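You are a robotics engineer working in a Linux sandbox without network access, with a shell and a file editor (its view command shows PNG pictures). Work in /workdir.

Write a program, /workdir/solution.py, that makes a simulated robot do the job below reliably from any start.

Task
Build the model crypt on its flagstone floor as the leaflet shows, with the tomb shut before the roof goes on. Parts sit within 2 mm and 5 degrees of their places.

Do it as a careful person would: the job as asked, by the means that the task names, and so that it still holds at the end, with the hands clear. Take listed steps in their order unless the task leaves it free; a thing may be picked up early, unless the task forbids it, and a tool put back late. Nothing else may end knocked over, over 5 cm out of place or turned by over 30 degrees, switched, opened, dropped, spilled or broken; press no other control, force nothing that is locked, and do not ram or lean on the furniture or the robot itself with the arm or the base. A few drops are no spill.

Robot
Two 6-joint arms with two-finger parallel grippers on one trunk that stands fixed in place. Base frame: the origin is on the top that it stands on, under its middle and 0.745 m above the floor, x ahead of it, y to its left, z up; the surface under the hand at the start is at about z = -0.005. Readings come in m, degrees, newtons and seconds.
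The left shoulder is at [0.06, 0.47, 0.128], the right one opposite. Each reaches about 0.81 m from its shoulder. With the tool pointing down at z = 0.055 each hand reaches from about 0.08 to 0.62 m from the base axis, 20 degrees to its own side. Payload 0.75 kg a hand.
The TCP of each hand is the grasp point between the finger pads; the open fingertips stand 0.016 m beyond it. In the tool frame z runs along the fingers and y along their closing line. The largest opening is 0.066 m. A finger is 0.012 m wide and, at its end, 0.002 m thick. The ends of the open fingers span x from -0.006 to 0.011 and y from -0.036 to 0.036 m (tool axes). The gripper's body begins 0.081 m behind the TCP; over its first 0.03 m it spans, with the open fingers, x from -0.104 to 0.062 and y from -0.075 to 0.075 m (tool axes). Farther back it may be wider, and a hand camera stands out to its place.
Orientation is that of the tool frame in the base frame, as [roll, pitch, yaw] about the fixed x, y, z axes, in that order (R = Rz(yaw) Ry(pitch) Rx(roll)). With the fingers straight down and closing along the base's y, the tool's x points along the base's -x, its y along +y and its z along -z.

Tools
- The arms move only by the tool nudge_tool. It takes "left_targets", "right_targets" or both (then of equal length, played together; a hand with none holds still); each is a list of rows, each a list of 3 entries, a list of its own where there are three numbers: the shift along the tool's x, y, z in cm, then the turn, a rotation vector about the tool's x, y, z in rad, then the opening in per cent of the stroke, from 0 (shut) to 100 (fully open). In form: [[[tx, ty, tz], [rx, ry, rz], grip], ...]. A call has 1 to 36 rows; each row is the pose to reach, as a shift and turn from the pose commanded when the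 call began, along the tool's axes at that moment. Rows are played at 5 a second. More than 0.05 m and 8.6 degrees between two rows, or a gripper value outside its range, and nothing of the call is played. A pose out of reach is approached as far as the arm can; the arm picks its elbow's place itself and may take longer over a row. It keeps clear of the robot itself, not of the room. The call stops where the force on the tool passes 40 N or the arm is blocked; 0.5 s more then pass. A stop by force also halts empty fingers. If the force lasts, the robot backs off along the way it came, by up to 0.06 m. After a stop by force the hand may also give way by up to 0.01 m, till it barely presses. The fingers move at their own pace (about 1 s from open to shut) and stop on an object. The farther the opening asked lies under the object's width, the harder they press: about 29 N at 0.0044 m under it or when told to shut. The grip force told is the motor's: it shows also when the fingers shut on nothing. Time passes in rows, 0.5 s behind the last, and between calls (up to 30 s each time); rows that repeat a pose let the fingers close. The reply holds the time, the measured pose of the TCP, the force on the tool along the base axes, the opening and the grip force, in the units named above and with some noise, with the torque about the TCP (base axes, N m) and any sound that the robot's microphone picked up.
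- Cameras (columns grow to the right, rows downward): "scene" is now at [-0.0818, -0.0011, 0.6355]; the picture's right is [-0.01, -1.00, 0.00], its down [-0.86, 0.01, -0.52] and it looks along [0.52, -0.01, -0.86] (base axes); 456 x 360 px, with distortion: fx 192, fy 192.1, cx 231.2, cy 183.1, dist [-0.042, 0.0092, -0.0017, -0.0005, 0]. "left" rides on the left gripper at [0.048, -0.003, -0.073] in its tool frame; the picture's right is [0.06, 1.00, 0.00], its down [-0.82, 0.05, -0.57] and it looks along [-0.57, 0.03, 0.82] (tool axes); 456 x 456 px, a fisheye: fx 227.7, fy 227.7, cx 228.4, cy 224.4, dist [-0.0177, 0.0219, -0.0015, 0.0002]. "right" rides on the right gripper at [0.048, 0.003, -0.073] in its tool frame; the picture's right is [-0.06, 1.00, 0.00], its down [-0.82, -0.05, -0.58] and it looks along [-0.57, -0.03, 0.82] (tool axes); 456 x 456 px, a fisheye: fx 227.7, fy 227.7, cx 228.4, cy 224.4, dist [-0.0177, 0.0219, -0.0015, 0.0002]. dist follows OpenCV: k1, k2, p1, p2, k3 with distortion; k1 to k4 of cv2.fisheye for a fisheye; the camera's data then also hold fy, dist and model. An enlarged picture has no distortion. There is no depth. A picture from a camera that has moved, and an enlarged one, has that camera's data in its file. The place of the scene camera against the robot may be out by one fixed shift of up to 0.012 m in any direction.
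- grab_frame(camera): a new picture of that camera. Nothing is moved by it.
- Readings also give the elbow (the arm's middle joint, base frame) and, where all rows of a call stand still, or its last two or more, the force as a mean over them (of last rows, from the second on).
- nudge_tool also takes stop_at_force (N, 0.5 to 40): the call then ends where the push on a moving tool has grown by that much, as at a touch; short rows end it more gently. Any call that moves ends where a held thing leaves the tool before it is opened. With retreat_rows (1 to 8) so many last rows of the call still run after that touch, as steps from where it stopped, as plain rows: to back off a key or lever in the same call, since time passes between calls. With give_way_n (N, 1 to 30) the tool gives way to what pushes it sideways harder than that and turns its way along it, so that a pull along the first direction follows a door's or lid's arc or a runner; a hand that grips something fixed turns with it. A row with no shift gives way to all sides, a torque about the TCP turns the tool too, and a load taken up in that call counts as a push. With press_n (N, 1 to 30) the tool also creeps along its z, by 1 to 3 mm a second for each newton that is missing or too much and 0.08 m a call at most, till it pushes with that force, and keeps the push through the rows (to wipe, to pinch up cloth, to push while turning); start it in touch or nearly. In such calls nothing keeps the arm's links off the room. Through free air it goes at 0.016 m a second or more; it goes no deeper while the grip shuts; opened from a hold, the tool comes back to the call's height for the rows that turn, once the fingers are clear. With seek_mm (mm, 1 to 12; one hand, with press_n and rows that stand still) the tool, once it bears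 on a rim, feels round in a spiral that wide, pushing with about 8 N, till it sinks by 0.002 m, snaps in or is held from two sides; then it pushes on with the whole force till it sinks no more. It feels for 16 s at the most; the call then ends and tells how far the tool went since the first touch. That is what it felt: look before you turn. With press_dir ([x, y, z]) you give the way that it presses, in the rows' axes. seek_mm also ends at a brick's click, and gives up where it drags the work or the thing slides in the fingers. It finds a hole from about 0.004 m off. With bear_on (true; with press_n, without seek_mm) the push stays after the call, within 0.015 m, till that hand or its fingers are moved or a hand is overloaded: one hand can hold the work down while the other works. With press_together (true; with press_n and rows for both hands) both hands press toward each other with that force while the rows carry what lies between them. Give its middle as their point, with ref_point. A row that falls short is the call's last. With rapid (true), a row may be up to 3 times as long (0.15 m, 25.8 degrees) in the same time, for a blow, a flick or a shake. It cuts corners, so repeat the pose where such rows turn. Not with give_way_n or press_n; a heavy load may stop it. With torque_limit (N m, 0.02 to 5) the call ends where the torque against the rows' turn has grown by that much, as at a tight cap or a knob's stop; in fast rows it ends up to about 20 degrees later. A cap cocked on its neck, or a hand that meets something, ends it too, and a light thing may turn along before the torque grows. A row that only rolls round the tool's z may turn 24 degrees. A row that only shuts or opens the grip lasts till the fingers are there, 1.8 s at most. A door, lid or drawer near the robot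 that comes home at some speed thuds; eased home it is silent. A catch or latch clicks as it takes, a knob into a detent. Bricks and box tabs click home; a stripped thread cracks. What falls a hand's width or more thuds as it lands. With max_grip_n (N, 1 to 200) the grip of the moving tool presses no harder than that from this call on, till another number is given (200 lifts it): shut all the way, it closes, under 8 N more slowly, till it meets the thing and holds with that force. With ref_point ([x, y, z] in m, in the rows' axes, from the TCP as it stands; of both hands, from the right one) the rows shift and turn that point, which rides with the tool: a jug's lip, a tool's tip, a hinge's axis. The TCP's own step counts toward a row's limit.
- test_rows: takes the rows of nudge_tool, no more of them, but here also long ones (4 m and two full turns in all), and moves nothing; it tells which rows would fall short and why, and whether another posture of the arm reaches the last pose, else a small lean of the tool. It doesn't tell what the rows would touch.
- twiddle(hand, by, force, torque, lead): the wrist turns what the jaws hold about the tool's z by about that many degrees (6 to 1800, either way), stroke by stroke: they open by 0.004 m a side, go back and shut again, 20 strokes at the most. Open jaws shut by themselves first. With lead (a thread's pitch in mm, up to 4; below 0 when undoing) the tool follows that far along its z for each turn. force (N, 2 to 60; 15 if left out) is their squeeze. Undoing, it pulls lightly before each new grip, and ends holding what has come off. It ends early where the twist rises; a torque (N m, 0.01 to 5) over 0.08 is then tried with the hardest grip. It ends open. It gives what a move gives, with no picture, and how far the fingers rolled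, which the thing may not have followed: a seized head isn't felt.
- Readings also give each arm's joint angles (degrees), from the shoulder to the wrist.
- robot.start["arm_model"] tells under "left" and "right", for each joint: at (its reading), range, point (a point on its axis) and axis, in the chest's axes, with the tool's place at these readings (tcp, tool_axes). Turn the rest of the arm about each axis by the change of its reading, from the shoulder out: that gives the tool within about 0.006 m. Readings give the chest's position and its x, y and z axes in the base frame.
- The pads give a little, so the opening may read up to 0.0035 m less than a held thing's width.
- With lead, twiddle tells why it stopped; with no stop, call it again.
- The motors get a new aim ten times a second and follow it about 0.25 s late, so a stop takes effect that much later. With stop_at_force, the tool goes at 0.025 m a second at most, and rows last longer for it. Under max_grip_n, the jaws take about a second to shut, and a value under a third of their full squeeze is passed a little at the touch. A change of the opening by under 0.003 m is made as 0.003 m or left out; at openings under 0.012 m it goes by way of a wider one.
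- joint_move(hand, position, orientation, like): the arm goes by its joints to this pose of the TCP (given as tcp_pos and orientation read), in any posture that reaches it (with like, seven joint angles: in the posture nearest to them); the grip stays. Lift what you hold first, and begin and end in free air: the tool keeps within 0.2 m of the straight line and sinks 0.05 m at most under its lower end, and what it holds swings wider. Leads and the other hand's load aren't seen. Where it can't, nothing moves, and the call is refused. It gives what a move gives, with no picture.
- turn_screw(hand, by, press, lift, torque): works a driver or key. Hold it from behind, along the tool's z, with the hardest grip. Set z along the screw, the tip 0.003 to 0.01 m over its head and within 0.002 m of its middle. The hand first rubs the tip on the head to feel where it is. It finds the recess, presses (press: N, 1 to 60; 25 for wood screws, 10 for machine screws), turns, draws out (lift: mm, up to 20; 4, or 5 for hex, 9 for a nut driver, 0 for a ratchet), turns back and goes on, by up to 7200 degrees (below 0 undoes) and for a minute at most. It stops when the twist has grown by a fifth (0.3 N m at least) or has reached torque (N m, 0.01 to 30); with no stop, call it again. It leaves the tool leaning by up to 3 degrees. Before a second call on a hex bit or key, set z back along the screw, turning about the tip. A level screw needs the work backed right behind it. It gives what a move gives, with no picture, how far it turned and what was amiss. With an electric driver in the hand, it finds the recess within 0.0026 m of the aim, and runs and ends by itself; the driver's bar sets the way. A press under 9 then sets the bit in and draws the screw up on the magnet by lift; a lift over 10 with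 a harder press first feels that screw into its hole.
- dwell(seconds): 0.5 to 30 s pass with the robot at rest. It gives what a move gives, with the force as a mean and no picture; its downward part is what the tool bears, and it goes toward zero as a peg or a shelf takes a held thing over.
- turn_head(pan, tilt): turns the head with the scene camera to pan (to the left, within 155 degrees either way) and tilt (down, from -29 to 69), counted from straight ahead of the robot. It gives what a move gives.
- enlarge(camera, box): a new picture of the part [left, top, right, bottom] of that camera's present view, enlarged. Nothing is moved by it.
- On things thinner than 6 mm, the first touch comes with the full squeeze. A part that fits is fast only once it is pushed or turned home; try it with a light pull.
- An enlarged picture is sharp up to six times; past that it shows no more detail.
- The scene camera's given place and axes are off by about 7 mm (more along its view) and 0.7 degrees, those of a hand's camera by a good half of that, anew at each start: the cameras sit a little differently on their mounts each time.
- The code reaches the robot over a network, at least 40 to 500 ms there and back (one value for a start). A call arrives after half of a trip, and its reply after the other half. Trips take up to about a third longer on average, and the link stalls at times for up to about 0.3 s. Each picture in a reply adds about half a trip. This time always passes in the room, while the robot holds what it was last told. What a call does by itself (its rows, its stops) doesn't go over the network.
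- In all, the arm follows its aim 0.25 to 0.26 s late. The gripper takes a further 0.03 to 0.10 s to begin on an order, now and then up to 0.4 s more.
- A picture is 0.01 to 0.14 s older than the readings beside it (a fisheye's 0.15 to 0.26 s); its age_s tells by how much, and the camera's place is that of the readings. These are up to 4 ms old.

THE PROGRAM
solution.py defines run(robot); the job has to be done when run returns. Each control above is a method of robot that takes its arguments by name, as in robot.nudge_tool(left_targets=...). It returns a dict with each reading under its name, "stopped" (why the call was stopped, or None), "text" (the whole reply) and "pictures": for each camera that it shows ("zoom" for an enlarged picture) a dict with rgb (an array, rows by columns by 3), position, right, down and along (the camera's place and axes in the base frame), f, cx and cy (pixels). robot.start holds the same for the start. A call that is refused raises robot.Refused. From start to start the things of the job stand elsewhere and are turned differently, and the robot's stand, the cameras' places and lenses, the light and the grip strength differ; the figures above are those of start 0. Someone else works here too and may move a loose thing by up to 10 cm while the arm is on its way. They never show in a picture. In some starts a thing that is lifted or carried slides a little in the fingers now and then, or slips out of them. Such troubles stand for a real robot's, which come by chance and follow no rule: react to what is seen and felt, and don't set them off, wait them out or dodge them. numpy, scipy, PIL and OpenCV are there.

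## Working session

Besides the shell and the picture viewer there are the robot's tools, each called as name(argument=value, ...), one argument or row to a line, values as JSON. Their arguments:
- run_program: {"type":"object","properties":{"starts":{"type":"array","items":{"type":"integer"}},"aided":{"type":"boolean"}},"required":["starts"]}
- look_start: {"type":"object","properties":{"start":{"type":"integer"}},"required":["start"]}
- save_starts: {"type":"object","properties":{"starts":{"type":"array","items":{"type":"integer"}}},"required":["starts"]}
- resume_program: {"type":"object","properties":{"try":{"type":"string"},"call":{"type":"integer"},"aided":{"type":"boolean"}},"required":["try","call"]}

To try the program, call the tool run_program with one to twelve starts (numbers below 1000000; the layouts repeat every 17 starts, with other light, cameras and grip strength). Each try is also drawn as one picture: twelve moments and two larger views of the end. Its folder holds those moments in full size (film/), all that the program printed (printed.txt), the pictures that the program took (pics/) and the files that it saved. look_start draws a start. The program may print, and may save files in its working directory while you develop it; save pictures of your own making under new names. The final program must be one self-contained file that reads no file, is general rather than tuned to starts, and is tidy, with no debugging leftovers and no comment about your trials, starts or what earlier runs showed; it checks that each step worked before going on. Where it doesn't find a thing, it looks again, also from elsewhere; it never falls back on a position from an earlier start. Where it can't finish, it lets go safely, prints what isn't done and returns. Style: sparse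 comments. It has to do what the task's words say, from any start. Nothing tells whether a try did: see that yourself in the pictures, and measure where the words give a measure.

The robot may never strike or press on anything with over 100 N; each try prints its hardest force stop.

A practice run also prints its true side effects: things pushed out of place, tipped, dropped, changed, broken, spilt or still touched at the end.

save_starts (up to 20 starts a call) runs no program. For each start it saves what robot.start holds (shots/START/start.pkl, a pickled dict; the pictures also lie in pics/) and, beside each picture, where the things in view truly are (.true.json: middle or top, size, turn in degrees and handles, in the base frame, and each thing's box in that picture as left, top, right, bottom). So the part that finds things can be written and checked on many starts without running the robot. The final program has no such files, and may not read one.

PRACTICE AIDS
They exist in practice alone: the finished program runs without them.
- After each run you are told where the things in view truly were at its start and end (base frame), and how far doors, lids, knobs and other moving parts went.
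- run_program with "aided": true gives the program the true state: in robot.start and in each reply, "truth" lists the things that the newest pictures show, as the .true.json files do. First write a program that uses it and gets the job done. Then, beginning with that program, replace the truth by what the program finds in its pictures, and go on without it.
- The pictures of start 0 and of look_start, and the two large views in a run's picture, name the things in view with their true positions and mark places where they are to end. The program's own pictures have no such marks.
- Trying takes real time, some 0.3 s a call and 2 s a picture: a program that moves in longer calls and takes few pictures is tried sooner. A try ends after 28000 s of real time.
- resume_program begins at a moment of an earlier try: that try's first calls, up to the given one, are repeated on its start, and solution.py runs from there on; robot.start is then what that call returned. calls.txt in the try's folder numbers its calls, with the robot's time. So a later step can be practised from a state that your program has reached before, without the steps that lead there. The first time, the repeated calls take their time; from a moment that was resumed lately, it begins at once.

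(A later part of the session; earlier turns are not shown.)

```bash
cd /workdir && cat src/a_geom.py src/b_view.py src/c_shape.py src/d_parts.py src/d_parts2.py
```

```text
import contextlib
import functools
import itertools
import math

import cv2
import numpy as np
from numpy.linalg import inv
from scipy.optimize import linear_sum_assignment
from scipy.spatial import cKDTree
from scipy.spatial.transform import Rotation

MM = 1e-3
DEG = math.pi / 180
EX, EY, EZ = np.eye(3)


# ---------------------------------------------------------------- geometry

def rot(v):
    return cv2.Rodrigues(np.asarray(v, float))[0]


def rotvec(R):
    w = np.array([R[2, 1] - R[1, 2], R[0, 2] - R[2, 0], R[1, 0] - R[0, 1]]) / 2
    s, c = math.sqrt(w @ w), (R[0, 0] + R[1, 1] + R[2, 2] - 1) / 2
    if c < -0.99:
        return Rotation.from_matrix(R).as_rotvec()
    return w * (math.atan2(s, c) / s) if s > 1e-12 else w


def rx(a):
    c, s = math.cos(a), math.sin(a)
    return np.array([[1, 0, 0], [0, c, -s], [0, s, c]])


def ry(a):
    c, s = math.cos(a), math.sin(a)
    return np.array([[c, 0, s], [0, 1, 0], [-s, 0, c]])


def rz(a):
    c, s = math.cos(a), math.sin(a)
    return np.array([[c, -s, 0], [s, c, 0], [0, 0, 1]])


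def pose(p=(0, 0, 0), R=None):
    T = np.eye(4)
    T[:3, 3] = p
    if R is not None:
        T[:3, :3] = R
    return T


def apply(T, pts):
    return np.asarray(pts) @ T[:3, :3].T + T[:3, 3]


def norm(v):
    return np.sqrt(np.einsum("...i,...i", v, v))


def unit(v):
    return np.asarray(v) / np.maximum(norm(v), 1e-12)[..., None]


def shifted(T, d):
    return T + pose(d) - np.eye(4)


def moved(T, d):
    """T shifted by d[:3] and turned about its own origin by d[3:], both in outer axes."""
    return pose(T[:3, 3] + d[:3], rot(d[3:]) @ T[:3, :3])


def delta(A, B):
    """The d for which moved(A, d) is B."""
    return np.r_[B[:3, 3] - A[:3, 3], rotvec(B[:3, :3] @ A[:3, :3].T)]


def blend(A, B, t):
    return moved(A, t * delta(A, B))


def wrap(a):
    return (a + math.pi) % (2 * math.pi) - math.pi


def yaw_of(T):
    return math.atan2(T[1, 0], T[0, 0])


# ---------------------------------------------------------------- kinematics

SHOULDER = {"left": np.array([0.06, 0.47, 0.128]), "right": np.array([0.06, -0.47, 0.128])}
UPPER, FORE, HAND = math.hypot(0.05955, 0.3), 0.3, 0.1997
CRANK = math.atan2(0.05955, 0.3)
LIMITS = np.array([[-150, -95, 20, -170, 12, -172], [150, 68, 172, 170, 124, 172]]) * DEG


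def chain(side, q):
    """Elbow, wrist and tool pose at the six joint angles q."""
    R = rz(q[0])
    elbow = SHOULDER[side] + UPPER * (R @ ry(q[1] + CRANK))[:, 2]
    R = R @ ry(q[1] + q[2])
    wrist = elbow + FORE * R[:, 2]
    R = R @ rz(q[3]) @ ry(q[4]) @ rz(q[5])
    return elbow, wrist, pose(wrist + HAND * R[:, 2], R)


def fk(side, q):
    return chain(side, q)[2]


def ik(side, T):
    """The joint angles for one tool pose or many. Out of reach, the arm stretches toward the pose."""
    w = T[..., :3, 3] - HAND * T[..., :3, 2] - SHOULDER[side]
    x, y, z = np.moveaxis(w, -1, 0)
    c = np.clip((norm(w) ** 2 - UPPER ** 2 - FORE ** 2) / (2 * UPPER * FORE), -1, math.cos(11 * DEG))
    bend, waist = np.arccos(c), np.arctan2(y, x)
    slope = bend + np.arctan2(np.hypot(x, y), z) - np.arctan2(FORE * np.sin(bend), UPPER + FORE * c)
    across = np.stack([-np.sin(waist), np.cos(waist), 0 * waist], -1)
    fore = np.stack([np.sin(slope) * np.cos(waist), np.sin(slope) * np.sin(waist), np.cos(slope)], -1)
    M = np.stack([np.cross(across, fore), across, fore], -2) @ T[..., :3, :3]
    return np.stack([waist, slope - bend - CRANK, bend + CRANK, np.arctan2(M[..., 1, 2], M[..., 0, 2]),
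                     np.arccos(np.clip(M[..., 2, 2], -1, 1)), np.arctan2(M[..., 2, 1], -M[..., 2, 0])], -1)


def jacobian(side, q):
    elbow, wrist, T = chain(side, q)
    across = rz(q[0])[:, 1]
    fore = rz(q[0]) @ ry(q[1] + q[2])
    axes = np.array([EZ, across, across, fore[:, 2], (fore @ rz(q[3]))[:, 1], T[:3, 2]])
    points = np.array([SHOULDER[side], SHOULDER[side], elbow, wrist, wrist, wrist])
    return np.c_[np.cross(axes, T[:3, 3] - points), axes].T


# ---------------------------------------------------------------- pictures

class View:
    """An undistorted picture and the pose T of its camera."""

    def __init__(self, picture):
        self.rgb = np.ascontiguousarray(picture["rgb"])
        self.f, self.c = picture["f"], np.array([picture["cx"], picture["cy"]])
        u, _, vt = np.linalg.svd(np.c_[picture["right"], picture["down"], picture["along"]])
        self.T = pose(picture["position"], u @ vt)
        self.size = np.array(self.rgb.shape[1::-1])
        self.soft = cv2.GaussianBlur(self.rgb.astype(np.float32), (0, 0), 0.6)
        self.grain = 1 + 0.7 * float(np.percentile(norm(self.soft[2::5, ::5] - self.soft[:-2:5, ::5]), 30))

    def lines(self):
        """The pixels that lie on edges, and how distinct these are."""
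        power = np.hypot(*[norm(cv2.Scharr(self.soft, -1, i, 1 - i, scale=1 / 32)) for i in (0, 1)])
        power /= self.grain + self.soft.mean(2) / 80
        v, u = np.nonzero(cv2.Canny(self.soft.astype(np.uint8), 20, 30) * (power > 1.5))
        return np.c_[u, v], 1 / (1 + (4 / power[v, u]) ** 2)

    def project(self, pts):
        p = (pts - self.T[:3, 3]) @ self.T[:3, :3]
        return self.c + self.f * p[..., :2] / np.maximum(p[..., 2:], 1e-3)

    def rays(self, uv):
        d = (np.asarray(uv, float) - self.c) / self.f
        return np.concatenate([d, np.ones_like(d[..., :1])], -1) @ self.T[:3, :3].T

    def on_level(self, uv, z):
        d = self.rays(uv)
        return self.T[:3, 3] + d * (z - self.T[2, 3]) / d[..., 2:]

    def stood(self, T, z):
        """T set upright, and slid along the line of sight to the height z."""
        return pose(self.on_level(self.project(T[:3, 3]), z), rz(yaw_of(T)))

    def holds(self, uv, margin=2):
        return np.all((uv > margin) & (uv < self.size - 1 - margin), -1)


def sample(image, uv):
    flat = np.ascontiguousarray(uv, np.float32).reshape(-1, 2)
    n = len(flat)
    grid = np.pad(flat, ((0, -n % 512 if n else 512), (0, 0))).reshape(-1, 512, 2)
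    out = cv2.remap(image, grid, None, cv2.INTER_LINEAR, borderMode=cv2.BORDER_REPLICATE)
    return out.reshape(-1, *image.shape[2:])[:n].reshape(uv.shape[:-1] + image.shape[2:])


def stitch(tiles):
    """One picture from enlargements that were taken from the same camera pose."""
    f = float(np.median([t["f"] for t in tiles]))
    spans = np.array([[(np.array(p) - (t["cx"], t["cy"])) * f / t["f"] for p in ((0, 0), t["rgb"].shape[1::-1])]
                      for t in tiles])
    low = np.floor(spans[:, 0].min(0))
    size = tuple(int(n) for n in spans[:, 1].max(0) - low)
    total = np.zeros(size[::-1] + (4,), np.float32)
    for t, span in zip(tiles, spans):
        ramps = [np.clip(np.minimum(np.arange(n), np.arange(n)[::-1]) - 1, 0, 8) for n in t["rgb"].shape[:2]]
        weight = np.outer(*ramps)[..., None].astype(np.float32)
        M = np.c_[np.eye(2) * f / t["f"], span[0] - low]
        total += cv2.warpAffine(np.concatenate([t["rgb"] * weight, weight], 2), M, size)
    for reach, weight in ((5, 1e-2), (15, 1e-4), (61, 1e-6)):
        total += weight * cv2.GaussianBlur(total, (reach, reach), 0)
    total += 1e-8 * total.mean((0, 1))
    rgb = (total[..., :3] / total[..., 3:]).round().astype(np.uint8)
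    return dict(tiles[0], rgb=rgb, f=f, cx=-low[0], cy=-low[1])


# ---------------------------------------------------------------- shapes

FINE, CREASE, OUTLINE = -1, 0, 1
COLOURS = ("stone", "sand", "dark", "flame", "water", "gold", "mat", "any", "shaded stone", "shaded sand")


def shaded(colour, normal):
    """Stone and sand look darker and warmer on faces that don't look up."""
    return (colour + 8 * np.isin(colour, (0, 1)) * (normal[:, 2] < 0.6)).astype(int)


class Shape:
    """Convex solids and visible edges, given in mm and kept in m."""

    def __init__(self):
        self.planes, self.corners, self.edges, self.spots, self.cache = [], [], [], np.zeros((0, 7)), {}

    def edge(self, a, b, n1=EZ, n2=None, dark=(0, 0, 0), style=CREASE):
        """dark points to the darker side if that is known."""
        self.edges.append(np.r_[np.multiply(a, MM), np.multiply(b, MM), n1, n1 if n2 is None else n2, dark, style])

    def patch(self, ring, normal=EZ, inside=0, colour=None, style=CREASE):
        """A flat outline whose inside is darker (1), lighter (-1) or either (0)."""
        ring = np.array(ring, float)
        for a, b in zip(ring, np.roll(ring, -1, 0)):
            side = unit(np.cross(normal, b - a))
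            self.edge(a, b, normal, dark=side * inside * np.sign(side @ (ring.mean(0) - a)), style=style)
        if colour:
            self.paint(ring, normal, colour)

    def paint(self, ring, normal, colour):
        """Spreads spots of a colour over a face, in place of those that were there."""
        sides = np.roll(ring, -1, 0) - ring
        inward = unit(np.cross(normal, sides))
        inward *= np.sign(np.sum(inward * (ring.mean(0) - ring), 1))[:, None]

        def depth(pts):
            return (pts @ inward.T - np.sum(inward * ring, 1)).min(1) - 3 * np.abs((pts - ring[0]) @ normal)

        reach = norm(ring - ring.mean(0)).max()
        steps = np.arange(-12, 13) * max(2.5, reach / 12)
        u = unit(sides[np.argmax(norm(sides))])
        pts = (ring.mean(0) + steps[:, None, None] * u + steps[:, None] * np.cross(normal, u)).reshape(-1, 3)
        pts = pts[depth(pts) > 0.9]
        fresh = np.c_[pts * MM, np.tile(np.r_[normal, COLOURS.index(colour)], (len(pts), 1))]
        self.spots = np.r_[self.spots[depth(self.spots[:, :3] / MM) < -1.5], fresh]

    def loft(self, *rings, colour=None, smooth=False, lines=True, skip=()):
        """The convex solid through rings of equally many corners; skip lists rings that show no edge."""
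        rings = np.array(rings, float)
        middle, n = rings.mean((0, 1)), rings.shape[1]

        def face(pts):
            normal = unit(np.cross(pts - pts[0], np.roll(pts, -1, 0) - pts[0]).sum(0))
            normal *= np.sign(normal @ (pts.mean(0) - middle))
            planes.append(np.r_[normal, (rings @ normal).max() * MM])
            if colour:
                self.paint(pts, normal, colour)
            return normal

        planes = []
        bands = [[face(rings[0])] * n]
        for a, b in zip(rings, rings[1:]):
            bands.append([face(np.array([a[i - 1], a[i], b[i], b[i - 1]])) for i in range(n)])
        bands.append([face(rings[-1])] * n)
        for k, i in itertools.product(range(len(rings) * lines), range(n)):
            if k not in skip:
                soft = bands[k][i] @ bands[k + 1][i] > 0.85
                self.edge(rings[k, i - 1], rings[k, i], bands[k][i], bands[k + 1][i], style=OUTLINE * soft)
            if k:
                self.edge(rings[k - 1, i], rings[k, i], bands[k][i], bands[k][(i + 1) % n], style=OUTLINE * smooth)
        self.planes.append(np.array(planes))
        self.corners.append(rings.reshape(-1, 3) * MM)
        return self

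    def box(self, x, y, z, **how):
        return self.loft(*[[(x[0], y[0], h), (x[1], y[0], h), (x[1], y[1], h), (x[0], y[1], h)] for h in z], **how)

    def add(self, shape, T):
        e, R = np.array(shape.edges), T[:3, :3].T
        self.edges += list(np.c_[apply(T, e[:, :3]), apply(T, e[:, 3:6]), e[:, 6:15] @ np.kron(np.eye(3), R), e[:, 15]])
        self.planes += [np.c_[p[:, :3] @ R, p[:, 3] + p[:, :3] @ R @ T[:3, 3]] for p in shape.planes]
        self.corners += [apply(T, corners) for corners in shape.corners]
        return self

    def done(self):
        self.vertices = np.concatenate(self.corners)
        self.low, self.high = self.vertices.min(0), self.vertices.max(0)
        self.middle, self.radius = (self.low + self.high) / 2, norm(self.high - self.low) / 2
        return self

    def marks(self, spacing):
        """Points along the edges: place, tangent, both face normals, dark side, style."""
        level = round(2 * math.log2(max(spacing, 0.4 * MM) / MM))
        if level not in self.cache:
            e = np.array(self.edges)
            count = np.maximum(np.round(norm(e[:, 3:6] - e[:, :3]) / (MM * 2 ** (level / 2))), 1).astype(int)
            t = np.concatenate([(np.arange(n) + 0.5) / n for n in count])[:, None]
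            e = np.repeat(e, count, 0)
            self.cache[level] = np.c_[e[:, :3] * (1 - t) + e[:, 3:6] * t, unit(e[:, 3:6] - e[:, :3]), e[:, 6:]]
        return self.cache[level]

    def hides(self, eye, pts, grow=-0.08 * MM):
        """Which of the points lie behind this shape as seen from eye (all in its own frame)."""
        d = pts - eye
        t = np.clip(d @ (self.middle - eye) / np.sum(d * d, 1), 0, 1)
        near = np.flatnonzero(norm(eye + d * t[:, None] - self.middle) < self.radius + abs(grow))
        hidden = np.zeros(len(pts), bool)
        for planes in self.planes if len(near) else ():
            room = (planes[:, 3] + grow - planes[:, :3] @ eye)[:, None]
            rate = planes[:, :3] @ d[near].T + 1e-15
            t = room / rate
            hidden[near] |= np.where(rate < 0, t, 0).max(0) < np.where(rate > 0, t, 1).min(0)
        return hidden

    def distance(self, pts):
        """A lower bound of each point's distance from the shape; negative inside."""
        return np.min([(p[:, :3] @ pts.T - p[:, 3:]).max(0) for p in self.planes], 0)

    def seen(self, eye, spacing):
        m = self.marks(spacing)
        sight = unit(eye - m[:, :3])
        a, b = np.sum(sight * m[:, 6:9], 1), np.sum(sight * m[:, 9:12], 1)
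        m = m[np.where(m[:, 15] == OUTLINE, a * b < 0, np.maximum(a, b) > 0.1)]
        return m[~self.hides(eye, m[:, :3])]

    def spots_seen(self, eye):
        s = self.spots[np.sum(unit(eye - self.spots[:, :3]) * self.spots[:, 3:6], 1) > 0.25]
        return s[~self.hides(eye, s[:, :3])]

    def sketch(self, sight, R):
        """64 marks and 32 spots that show when the shape is turned by R: offset, tangent, colour or -1."""
        key = tuple(np.round(5 * unit(sight @ R)))
        if key not in self.cache:
            eye = sight @ R + self.middle
            marks, spots = self.seen(eye, self.radius / 14), self.spots_seen(eye)
            marks, spots = thinned(marks[marks[:, 15] != FINE], 64), thinned(spots[np.argsort(spots[:, 6])], 32)
            rows = np.zeros((96, 7)) - np.eye(7)[6]
            rows[:len(marks), :6] = np.c_[marks[:, :3] - self.middle, marks[:, 3:6]]
            rows[64:64 + len(spots)] = np.c_[spots[:, :3] - self.middle, spots[:, 3:]]
            self.cache[key] = rows
        rows = self.cache[key]
        ways = rows[:, 3:6] @ R.T
        return np.c_[rows[:, :3] @ R.T, ways * (rows[:, 6:] < 0), shaded(rows[:, 6], ways)]


def thinned(rows, count):
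    return rows[np.linspace(0, len(rows) - 1, min(count, len(rows))).astype(int)]


def oblong(w, d, z, at=(0, 0)):
    return [(at[0] + x * w / 2, at[1] + y * d / 2, z) for x, y in ((-1, -1), (1, -1), (1, 1), (-1, 1))]


def circle(r, z, at=(0, 0), n=24):
    return [(at[0] + r * math.cos(a), at[1] + r * math.sin(a), z) for a in np.arange(n) * 2 * math.pi / n]


def upright(x, z, y):
    return [(x[0], y, z[0]), (x[1], y, z[0]), (x[1], y, z[1]), (x[0], y, z[1])]


# ---------------------------------------------------------------- the kit

SIDES = (-1, 1)
OPENINGS = {"plain wall": None, "window wall": (10, 18), "barred wall": (18, 9), "door wall": (13.5, 0)}


def joint(shape, a, b, normal, width=0.9):
    across = unit(np.cross(normal, np.subtract(b, a)))
    for e in SIDES:
        shape.edge(a + e * across * width / 2, b + e * across * width / 2, normal, dark=-e * across, style=FINE)


def floor_shape():
    s = Shape().box((-110, 110), (-70, 70), (-16, 0), colour="stone")
    s.box((22, 58), (-80, -70), (-16, -6.5), colour="sand")
    for i, j in itertools.product(range(-5, 6), range(-3, 4)):
        s.patch(oblong(18.5, 18.3, 0.3, (i * 19.636, j * 19.43)), inside=-1, style=FINE)
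    s.edges = [e for e in s.edges if abs(abs(e[0] + e[3]) / 2 - 0.04) > 0.0112
               or abs(e[1] + e[4]) / 2 > (0.021 if e[0] < 0 else 0.0108)]
    for at in itertools.product((-80, 0, 80), (-40, 40)):
        s.patch(oblong(11.1, 11.1, 0.3, at), inside=1, colour="dark")
    s.patch(oblong(27.6, 47.6, 0.3, (-40, 0)), inside=1)
    s.patch(circle(16.75, 0.3, (40, 0)), inside=1)
    return s.done()


def tomb_shape():
    s = Shape().loft(oblong(23, 43, 0), oblong(26, 46, 2), oblong(26, 46, 20), colour="stone")
    s.patch(oblong(18, 38, 20), inside=1)
    return s.done()


def lid_shape():
    s = Shape().loft(oblong(28, 48, 7), oblong(28, 48, 15), oblong(19, 39, 18), colour="stone")
    s.loft(oblong(14, 34, 0), oblong(17, 37, 2), oblong(17, 37, 7), skip=(2,), colour="stone")
    s.patch([(6, 0, 18), (0, 14.7, 18), (-6, 0, 18), (0, -14.7, 18)], inside=1, colour="gold")
    return s.done()


def well_shape():
    s = Shape().loft(circle(14.8, 0), circle(16.07, 1.5), circle(16.07, 21), circle(15, 22), smooth=True, colour="stone")
    s.patch(circle(11.9, 22), inside=1, colour="water")
    return s.done()


def pillar_shape():
    s = Shape().box((-6, 6), (-6, 6), (0, 56), lines=False, colour="sand")
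    for x, y in itertools.product(SIDES, SIDES):
        s.box((x * 3.07, x * 9.92), (y * 3.07, y * 9.92), (0, 56), colour="sand")
    for R in (rz(k * math.pi / 2) for k in range(4)):
        for e, z in zip(SIDES, (0, 56)):
            s.edge(R @ (6, -3.07, z), R @ (6, 3.07, z), R @ EX, e * EZ)
            s.edge(R @ (6, e * 3.07, 0), R @ (6, e * 3.07, 56), R @ EX)
            for course in (14, 28, 42):
                joint(s, R @ (10, e * 3.07, course), R @ (10, e * 10, course), R @ EX, 0.5)
    s.loft(oblong(8, 8, -7), oblong(10, 10, -5.5), oblong(10, 10, 0), skip=(2,), colour="sand")
    return s.loft(circle(4, 56, n=12), circle(4, 61, n=12), circle(3, 63, n=12), smooth=True, colour="sand").done()


def wall_shape(opening=None, gap=0):
    """opening: half width and sill. gap: half width of a strip whose look is not known."""
    half, sill = opening or (gap, 0)
    s = Shape().box((-29.2, 29.2), (-4.85, 4.85), (0.4, 54), colour="stone")
    for e in SIDES:
        s.loft(oblong(3, 2.8, 0, (e * 30.7, 0)), *[oblong(4.2, 5.2, z, (e * 31.3, 0)) for z in (2.5, 54)], colour="stone")
        if opening:
            s.patch(upright((-half, half), (sill, 45), e * 4.85), e * EY, colour="any")
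            s.patch(upright((-half - 3, half + 3), (45, 50), e * 5), e * EY, colour="sand")
        for z, side in itertools.product(range(0, 54, 9), SIDES):
            start = (half + 3 * bool(opening)) * (z >= sill)
            if z:
                joint(s, (side * start, e * 4.85, z), (side * 29.2, e * 4.85, z), e * EY)
            for x in (0, 15) if z % 18 else (7.5, 22.5):
                if x >= start and x + side > 0:
                    joint(s, (side * x, e * 4.85, z + 1), (side * x, e * 4.85, z + 8), e * EY)
    for x in (-15, 0, 15):
        joint(s, (x, -4.85, 54), (x, 4.85, 54), EZ, 1.4)
    return s.done()


def roof_shape():
    s = Shape().box((-52, 52), (-52, 52), (0, 10), colour="stone")
    for i, j in itertools.product(range(-2, 3), repeat=2):
        s.patch(oblong(19.5, 19.5, 10, (i * 20.5, j * 20.5)), inside=-1, style=FINE)
    s.edges = [e for e in s.edges if not (abs(e[0] + e[3]) < 0.025 and abs(abs(e[1] + e[4]) - 0.082) < 0.004)]
    for y in (-40, 40):
        s.patch(oblong(57.6, 13.4, 10, (0, y)), inside=1)
        for x in (-40, 40):
            s.patch(circle(4.8, 10, (x, y), 12), inside=1, colour="dark")
    return s.loft(oblong(22, 22, 10), oblong(22, 22, 28), oblong(0.2, 0.2, 33), colour="sand").done()


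def battlement_shape():
    s = Shape().loft(oblong(53.6, 9.6, 0), oblong(56, 12, 2.4), oblong(56, 12, 16), colour="stone")
    for x in (-22, 0, 22):
        s.box((x - 6, x + 6), (-6, 6), (16, 24), colour="stone")
    return s.done()


def brazier_shape():
    s = Shape().loft(circle(10.15, 0), circle(10.15, 17.5), smooth=True, skip=(1,), colour="dark")
    s.loft(circle(11, 17.5), circle(11, 22.5), smooth=True, skip=(0,), colour="dark")
    s.patch(circle(4.8, 0, n=12), -EZ, inside=1)
    rings = [circle(r, z, n=8) for r, z in ((5, 22.5), (6.2, 30.7), (0.2, 35.7))]
    return s.loft(*rings, lines=False, colour="flame").done()


def rack_shape(size, places):
    s = Shape().loft(oblong(*size, 0), oblong(*size, 14), colour="sand")
    for at in places:
        s.patch(oblong(12, 12, 14, at), inside=1)
    return s.done()


def leaflet_shape():
    s = Shape()
    rings = [oblong(6, 440, z, (0.36 * z, 0)) for z in range(0, 281, 20)]
    for pair in zip(rings, rings[1:]):
        s.loft(*pair, lines=False)
    return s.done()


def trunk_shape():
    s = Shape().loft(circle(60, 0), circle(60, 25)).loft(circle(42, 0), circle(42, 600))
    for y in (-470, 470):
        s.box((-150, 167), (y - 110, y + 110), (0, 3)).box((-150, 138), (y - 76, y + 76), (0, 88))
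        s.loft(circle(70, 0, (60, y)), circle(70, 170, (60, y)))
    return s.done()


HAND_BOXES = (((-25, 25), (-76, 76), (-111, -81)), ((-32, 32), (-50, 50), (-150, -111)),
              ((34, 63), (-18, 18), (-100, -59)), ((-104, -25), (-25, 25), (-140, -93)),
              ((-113, -104), (-25, 25), (-135, -108)), ((-35, 35), (-35, 35), (-235, -150)))


def hand_shape():
    s = Shape().box((-23, 23), (-40, 40), (-81, -49))
    for box in HAND_BOXES:
        s.box(*box)
    return s.done()


def finger_shape(width):
    s = Shape()
    for e in SIDES:
        def at(x, y, z):
            return x, e * (width / MM / 2 + y), z

        tip = [at(0.5, 0, 16), at(10.5, 0, 16), at(10.5, 1.8, 16), at(0.5, 1.8, 16)]
        s.loft(tip, [at(-23, 6.5, -49), at(23, 6.5, -49), at(23, 31, -49), at(-23, 31, -49)], lines=False)
        s.edge(tip[0], tip[1], -EZ, dark=e * EY)
        s.edge(tip[0], at(-16.1, 4.6, -30), -EZ, dark=e * EY)
        s.edge(tip[2], at(15.6, 13.5, -10), -EZ, dark=-EX)
    return s.done()


UP = np.eye(3)
ON_SIDE, ON_END, ON_TOP = rx(math.pi / 2), ry(math.pi / 2), rx(math.pi)


class Kind:
    """A sort of thing.

    fold: how often it repeats in a turn about z. rests: how it can lie. twin: a pose that looks much alike.
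    holds: where fingers can pinch it, as axis, point and width in mm, the best first.
    hollows: sockets and slots as x, y, half length, half width and bottom in mm.
    drawn: the share of its lines that its shape has.
    """

    def __init__(self, name, shape, count, fold, rests=(UP,), holds=(), twin=None, hollows=None, drawn=0.9):
        self.name, self.shape, self.count, self.fold, self.drawn = name, shape, count, fold, drawn
        self.rests, self.holds, self.twin, self.hollows = rests, holds, twin, hollows
        self.turns = np.array([pose(R=rz(2 * math.pi * k / fold)) for k in range(fold)])

    def twins(self, T):
        likely = self.twin is not None and (T @ self.twin)[2, 2] > min(R[2, 2] for R in self.rests) - 0.8
        return [np.eye(4)] + [self.twin] * int(likely)

    def levelled(self, T):
        """T turned about the thing's middle until it stands or lies flat."""
        ups = [e * axis for axis in UP for e in SIDES] + [unit(T[2, :3] * (1, 1, 0))] * (self.fold == ROUND)
        up = T[:3, :3] @ max(ups, key=lambda u: T[2, :3] @ u)
        return self.turned(T, unit(np.cross(up, EZ)) * math.acos(min(up[2], 1)))

    def turned(self, T, turn):
        return pose(apply(T, self.shape.middle), rot(turn) @ T[:3, :3]) @ pose(-self.shape.middle)

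    def nearest(self, T, like):
        """Of the poses that are the same as T, the one nearest to like."""
        return max(T @ self.turns, key=lambda X: np.sum(X[:3, :3] * like[:3, :3]))


SOCKETS = list(itertools.product((-80, 0, 80), (-40, 40)))
RACK_SOCKETS = list(itertools.product((-52, 0, 52), (-27.5, 27.5)))
RACK_SLOTS = [(0, -50), (0, 0), (0, 50)]
ROUND = 24

FLOOR = Kind("floor", floor_shape(), 1, 1, twin=pose(R=rz(math.pi)), hollows=[(*at, 8, 8, -7) for at in SOCKETS])
LEAFLET = Kind("leaflet", leaflet_shape(), 1, 1)
PILLAR_RACK = Kind("pillar rack", rack_shape((156, 100), RACK_SOCKETS), 1, 2,
                   hollows=[(*at, 11, 11, 7) for at in RACK_SOCKETS], drawn=0.2)
WALL_RACK = Kind("wall rack", rack_shape((96, 145), ()), 2, 2, hollows=[(*at, 41, 12, 6) for at in RACK_SLOTS],
                 drawn=0.2)
TOMB = Kind("tomb", tomb_shape(), 1, 2, (UP, ON_END, ON_SIDE, ON_TOP), [(EX, (0, 0, 12), 26), (EY, (0, 0, 12), 46)],
            pose((0, 0, 0.02), ON_TOP), drawn=0.75)
LID = Kind("lid", lid_shape(), 1, 2, (UP, ON_END, ON_SIDE, ON_TOP), [(EX, (0, 0, 12), 28), (EY, (0, 0, 12), 48)],
           drawn=0.95)
WELL = Kind("well", well_shape(), 1, ROUND, (UP, ON_SIDE, ON_TOP), [(EY, (0, 0, 13), 32)], pose((0, 0, 0.022), ON_TOP))
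PILLAR = Kind("pillar", pillar_shape(), 6, 4, (ON_SIDE, UP), [(EY, (0, 0, z), 20) for z in (37, 27, 47)],
              pose((0, 0, 0.056), ON_TOP))
WALL = Kind("wall", wall_shape(gap=21), 6, 2, (UP, ON_SIDE, ON_END),
            [(EY, (x, 0, 45), 10) for x in (0, -16, 16)] + [(e * EZ, (x, 0, 27), 54) for x in (0, -14, 14) for e in SIDES],
            pose((0, 0, 0.054), ON_TOP), drawn=0.55)
ROOF = Kind("roof", roof_shape(), 1, 2, holds=[(EX, (0, 0, 18), 22), (EY, (0, 0, 18), 22)],
            twin=pose(R=rz(math.pi / 2)), hollows=[(0, y, 31, 9, 6) for y in (-40, 40)])
BATTLEMENT = Kind("battlement", battlement_shape(), 2, 2, (UP, ON_SIDE, ON_TOP, ON_END),
                  [(EY, (0, 0, 13), 12), (EX, (0, 0, 13), 56)], drawn=0.65)
BRAZIER = Kind("brazier", brazier_shape(), 2, ROUND, (UP, ON_SIDE),
               [(EY, (0, 0, 14), 21.5), (EY, (0, 0, 8), 20.5), (EY, (0, 0, 4), 20.5)], drawn=0.35)
PARTS = (ROOF, WALL, BATTLEMENT, TOMB, LID, WELL, BRAZIER, PILLAR)
TRUNK, HAND_BODY = trunk_shape(), hand_shape()
WALL_SHAPES = {name: wall_shape(opening) for name, opening in OPENINGS.items()}


class Thing:
    """A thing at the pose T. goal is set while it sits in its place; certain, once it was seen from close by."""

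    def __init__(self, kind, T):
        self.kind, self.shape, self.name, self.T = kind, kind.shape, kind.name, T
        self.score, self.goal, self.tries, self.certain = 0.0, None, 0, False

    @property
    def middle(self):
        return apply(self.T, self.shape.middle)


class Goal:
    """A part's place on the floor, and how far above it the part first engages.

    hosts: the places that guide it. locks: the places whose parts can't come out once it is in.
    """

    def __init__(self, name, at, entry, hosts=(), turn=0):
        self.name, self.entry, self.hosts, self.locks = name, entry * MM, hosts, list(hosts)
        self.T = pose(np.multiply(at, MM), rz(turn * DEG))


def leaflet_steps():
    """The floor's x runs from the tomb to the well, and its doorstep is at -y."""
    tomb = Goal("tomb", (-40, 0, -4), 4.3)
    pillars = {at: Goal("pillar", (*at, 0), 7.3) for at in SOCKETS}

    def around(*at):
        return [goal for socket, goal in pillars.items() if math.dist(socket, at) < 60]

    def wall(name, x, y):
        return Goal(name + " wall", (x, y, 0), 56, around(x, y), 0 if y else 90)

    walls = [[wall("plain", -40, 40), wall("window", 40, 40)],
             [wall("window", -80, 0), wall("plain", 80, 0)],
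             [wall("barred", -40, -40), wall("door", 40, -40)]]
    lid, roof = Goal("lid", (-40, 0, 9), 7, [tomb]), Goal("roof", (-40, 0, 56), 7, around(-40, 0))
    roof.locks += [tomb, lid] + [pair[0] for pair in walls]
    return [[tomb, Goal("well", (40, 0, -4), 4.3)], [lid], list(pillars.values()), *walls, [roof],
            [Goal("battlement", (-40, y, 62), 4, [roof]) for y in (-40, 40)],
            [Goal("brazier", (80, y, 56), 7, around(80, y)) for y in (-40, 40)]]


STEPS = leaflet_steps()
GOALS = sum(STEPS, [])
```

```bash
cd /workdir && cat src/e_fit.py
```

```text
# ---------------------------------------------------------------- fitting shapes to edges

def spread(shift, turn, axes=None):
    """Square root of a pose covariance, from deviations in mm and degrees along the given axes."""
    axes = np.eye(3) if axes is None else axes
    return np.kron(np.eye(2), axes) * np.r_[np.ones(3) * shift * MM, np.ones(3) * turn * DEG]


def carried(L, arm):
    """The spread L of a rigid motion, taken at a point that lies arm away."""
    return np.r_[L[:3] + np.cross(L[3:].T, arm).T, L[3:]]


def root(C):
    w, v = np.linalg.eigh(C)
    return v * np.sqrt(np.maximum(w, 0))


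def compact(L):
    return root(L @ L.T)


def covered(eye, pts, cover):
    """Which points are hidden by the cover, a list of shapes with their poses and margins."""
    hidden = np.zeros(len(pts), bool)
    if len(pts):
        axis = unit(pts.mean(0) - eye)
        cone = math.acos(min((unit(pts - eye) @ axis).min(), 1))
        for shape, T, grow in cover:
            d = apply(T, shape.middle) - eye
            far = math.sqrt(d @ d)
            if d @ axis > far * math.cos(cone + math.asin(min(1.1 * shape.radius / far, 1))):
                hidden |= shape.hides((eye - T[:3, 3]) @ T[:3, :3], (pts - T[:3, 3]) @ T[:3, :3], grow)
    return hidden


def purity(view, thing, T, cover):
    """The share of the lines within the thing's outline at T that are its own."""
    eye, shape = view.T[:3, 3], thing.shape
    pixel = norm(apply(T, shape.middle) - eye) / view.f
    marks = apply(T, shape.seen(apply(inv(T), eye), 2 * pixel)[:, :3])
    drawn, (uv, weight) = view.project(marks), view.lines
    near = np.all((uv > drawn.min(0) - 3) & (uv < drawn.max(0) + 3), 1)
    gap, nearest = cKDTree(drawn).query(uv[near])
    rays = unit(view.rays(uv[near]))
    own, inside = gap < 1.5 + 0.6 * MM / pixel, covered(eye, eye + 2 * rays, [(shape, T, 0)])
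    weight = weight[near] * ~covered(eye, eye + rays * norm(marks[nearest] - eye)[:, None], cover)
    return min((weight @ own + 5) / (weight @ (own | inside) + 5) / thing.kind.drawn, 1)


class Edges:
    """The edges that a picture shows across the visible marks of a shape at the pose T."""

    def __init__(self, view, shape, T, reach, cover=(), count=500):
        eye = view.T[:3, 3]
        pixel = norm(apply(T, shape.middle) - eye) / view.f
        m = shape.seen(apply(inv(T), eye), max(3 * pixel, shape.radius / 60))
        pts = apply(T, m[:, :3])
        uv = view.project(pts)
        along = view.project(pts + m[:, 3:6] @ T[:3, :3].T * pixel) - uv
        keep = view.holds(uv, 3) & ((pts - eye) @ view.T[:3, 2] > 0.02) & (norm(along) > 0.12)
        keep[keep] = ~covered(eye, pts[keep], cover)
        self.share = keep.sum() / max(len(m), 1)
        keep = thinned(np.flatnonzero(keep), count)
        self.n, self.reach = len(keep), reach
        self.marks, self.uv, pts, along = m[keep], uv[keep], pts[keep], along[keep]
        self.weight, along = np.minimum(norm(along), 1), unit(along)
        self.normal = np.c_[-along[:, 1], along[:, 0]]
        p = (pts - eye) @ view.T[:3, :3]
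        g = np.c_[self.normal, -np.sum(self.normal * p[:, :2], 1) / p[:, 2]] * view.f / p[:, 2:] @ view.T[:3, :3].T
        self.J = np.c_[g, np.cross(pts - T[:3, 3], g)]
        dark = np.sign(np.sum(g * (self.marks[:, 12:15] @ T[:3, :3].T), 1))

        s = np.arange(-reach - 2, reach + 3)
        grid = self.uv[:, None, None] + s[:, None] * self.normal[:, None, None]
        rows = sample(view.soft, grid + np.array([-1.5, 0, 1.5])[:, None, None] * along[:, None, None])
        profile = rows.mean(1)
        slope = (profile[:, 2:] - profile[:, :-2]) / 2
        power = norm(slope)
        lengthwise = norm(rows[:, 2, 2:-2] - rows[:, 0, 2:-2]) / 3
        a, b, c = power[:, :-2], power[:, 1:-1], power[:, 2:]
        peak = (b > a) & (b >= c) & (slope[:, 1:-1].sum(2) * dark[:, None] <= 0)
        faint = view.grain + profile[:, 2:-2].mean(2) / 80
        strength = peak * b ** 2 / (b ** 2 + faint ** 2 + 3 * lengthwise ** 2) * (0.7 + 0.3 * b / (b + 15))
        halo = cv2.dilate(np.ascontiguousarray(b), np.ones((1, 9))) if self.n else b
        strength *= np.minimum(1, 4 * b / (halo + 1e-6))
        where = s[2:-2] + (a - c) / np.minimum(2 * (a - 2 * b + c), -1e-6) * peak
        best = np.argsort(-strength, 1)[:, :3 + reach // 3]
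        self.at, self.strength = np.take_along_axis(where, best, 1), np.take_along_axis(strength, best, 1)

    def even_out(self):
        """Gives more weight to the few marks that alone tell something about the pose."""
        leverage = np.sum(self.J @ np.linalg.pinv(self.J.T * self.weight @ self.J, 1e-9) * self.J, 1)
        weight = self.weight * np.clip(leverage / np.median(leverage), 0.7, 8)
        self.weight = weight * self.weight.sum() / weight.sum()
        return self

    def support(self, d, blur):
        return self.strength * np.exp(-0.5 * ((self.at - (self.J @ d)[:, None]) / blur) ** 2)

    def scores(self, D, blur):
        s = np.arange(-2 * self.reach - 1, 2 * self.reach + 2, dtype=np.float32) / 2
        table = (self.strength[..., None] * np.exp(-0.5 * ((self.at[..., None] - s) / blur) ** 2)).max(1)
        table[:, [0, -1]] = 0
        column = np.clip(2 * (self.J @ D) + len(s) // 2 + 0.5, 0, len(s) - 1).astype(int)
        return self.weight @ np.take_along_axis(table, column, 1)

    def equations(self, d, blur):
        w = self.support(d, blur)
        total = w.sum(1)
        aim = (w * self.at).sum(1) / (total + 1e-9)
        JW = self.J.T * self.weight * total / (total + 0.25)
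        return JW @ self.J, JW @ aim


class Fit:
    """The pose near T, within the spread L, at which a shape's edges lie best on those of the pictures.

    sights lists pairs of a view and what covers it. score is the share of the visible edges that was found;
    sureness leaves out the fine joints, which also match one stone farther on.
    """

    def __init__(self, shape, T, L, sights, search=True, even=False):
        self.T, self.L, self.score, self.sureness, self.share, self.n = T, L, 0.0, 0.0, 0.0, 0
        x = np.zeros(L.shape[1])
        rng = np.random.default_rng(0)

        def gather(reach, count):
            found = [Edges(view, shape, moved(T, L @ x), reach, cover, count) for view, cover in sights]
            return [e.even_out() if even else e for e in found if e.n >= 8]

        def settle(y, blurs):
            for blur in blurs:
                H, b = map(sum, zip(*[e.equations(L @ (y - x), blur) for e in found]))
                H, b = L.T @ H @ L / (2 * blur) ** 2, L.T @ b / (2 * blur) ** 2
                y = np.linalg.solve(H + np.eye(len(x)), b + H @ x)
            return y, H + np.eye(len(x))

        def merit(y):
            return sum(e.weight @ e.support(L @ (y - x), 1.0).max(1) for e in found) / total - 0.004 * y @ y

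        found = gather(4, 300)
        width = np.eye(len(x))
        for _ in range(2 * search):
            if not found:
                return
            doubt = max(np.percentile(norm(e.J @ L @ width), 85) for e in found)
            if doubt < 1.2:
                break
            found = gather(int(min(3 * doubt + 3, 60)), 300)
            if not found:
                return
            total = sum(e.weight.sum() for e in found)
            Y = x[:, None] + 1.2 * width @ rng.normal(size=(len(x), 1200))
            Y[:, 0] = x
            metric = sum((e.J @ L).T @ (e.J @ L) for e in found) / sum(e.n for e in found)
            for blur in np.geomspace(np.clip(doubt / 3, 1.5, 5), 1.2, 4):
                value = sum(e.scores(L @ (Y - x[:, None]), blur) for e in found) / total - 0.004 * np.sum(Y * Y, 0)
                Y = Y[:, np.argsort(-value)[:300]]
                Z, elite = Y.T @ root(metric), []
                free = np.ones(len(Z), bool)
                while free.any() and len(elite) < 20:
                    elite.append(np.argmax(free))
                    free &= norm(Z - Z[elite[-1]]) > 0.8 * blur
                top = Y[:, elite]
                jitter = root(inv(4 * np.eye(len(x)) + metric * 3 / blur ** 2))
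                Y = np.c_[top, np.repeat(top, 30, 1) + jitter @ rng.normal(size=(len(x), 30 * len(elite)))]
            x = max((settle(y, (2, 1.5, 1.2, 1))[0] for y in top.T[:8]), key=merit)
            width = root(inv(np.eye(len(x)) + metric * 40 / doubt ** 2))
        for blurs in ((2, 1.5, 1.2, 1), (1, 0.8, 0.7, 0.7)):
            found = gather(5, 700)
            if not found:
                return
            y, H = settle(x, blurs)
            total = sum(e.weight.sum() for e in found)
            self.hits = found[0].support(L @ (y - x), 1.0).max(1)
            score, x = merit(y) + 0.004 * y @ y, y
        self.T, self.L, self.score, self.edges = moved(T, L @ x), L @ root(inv(H)), score, found[0]
        self.n, self.share = sum(e.n for e in found), max(e.share for e in found)
        bold = self.edges.weight * (self.edges.marks[:, 15] != FINE)
        self.sureness = (bold @ self.hits + 8) / (bold.sum() + 20)
```

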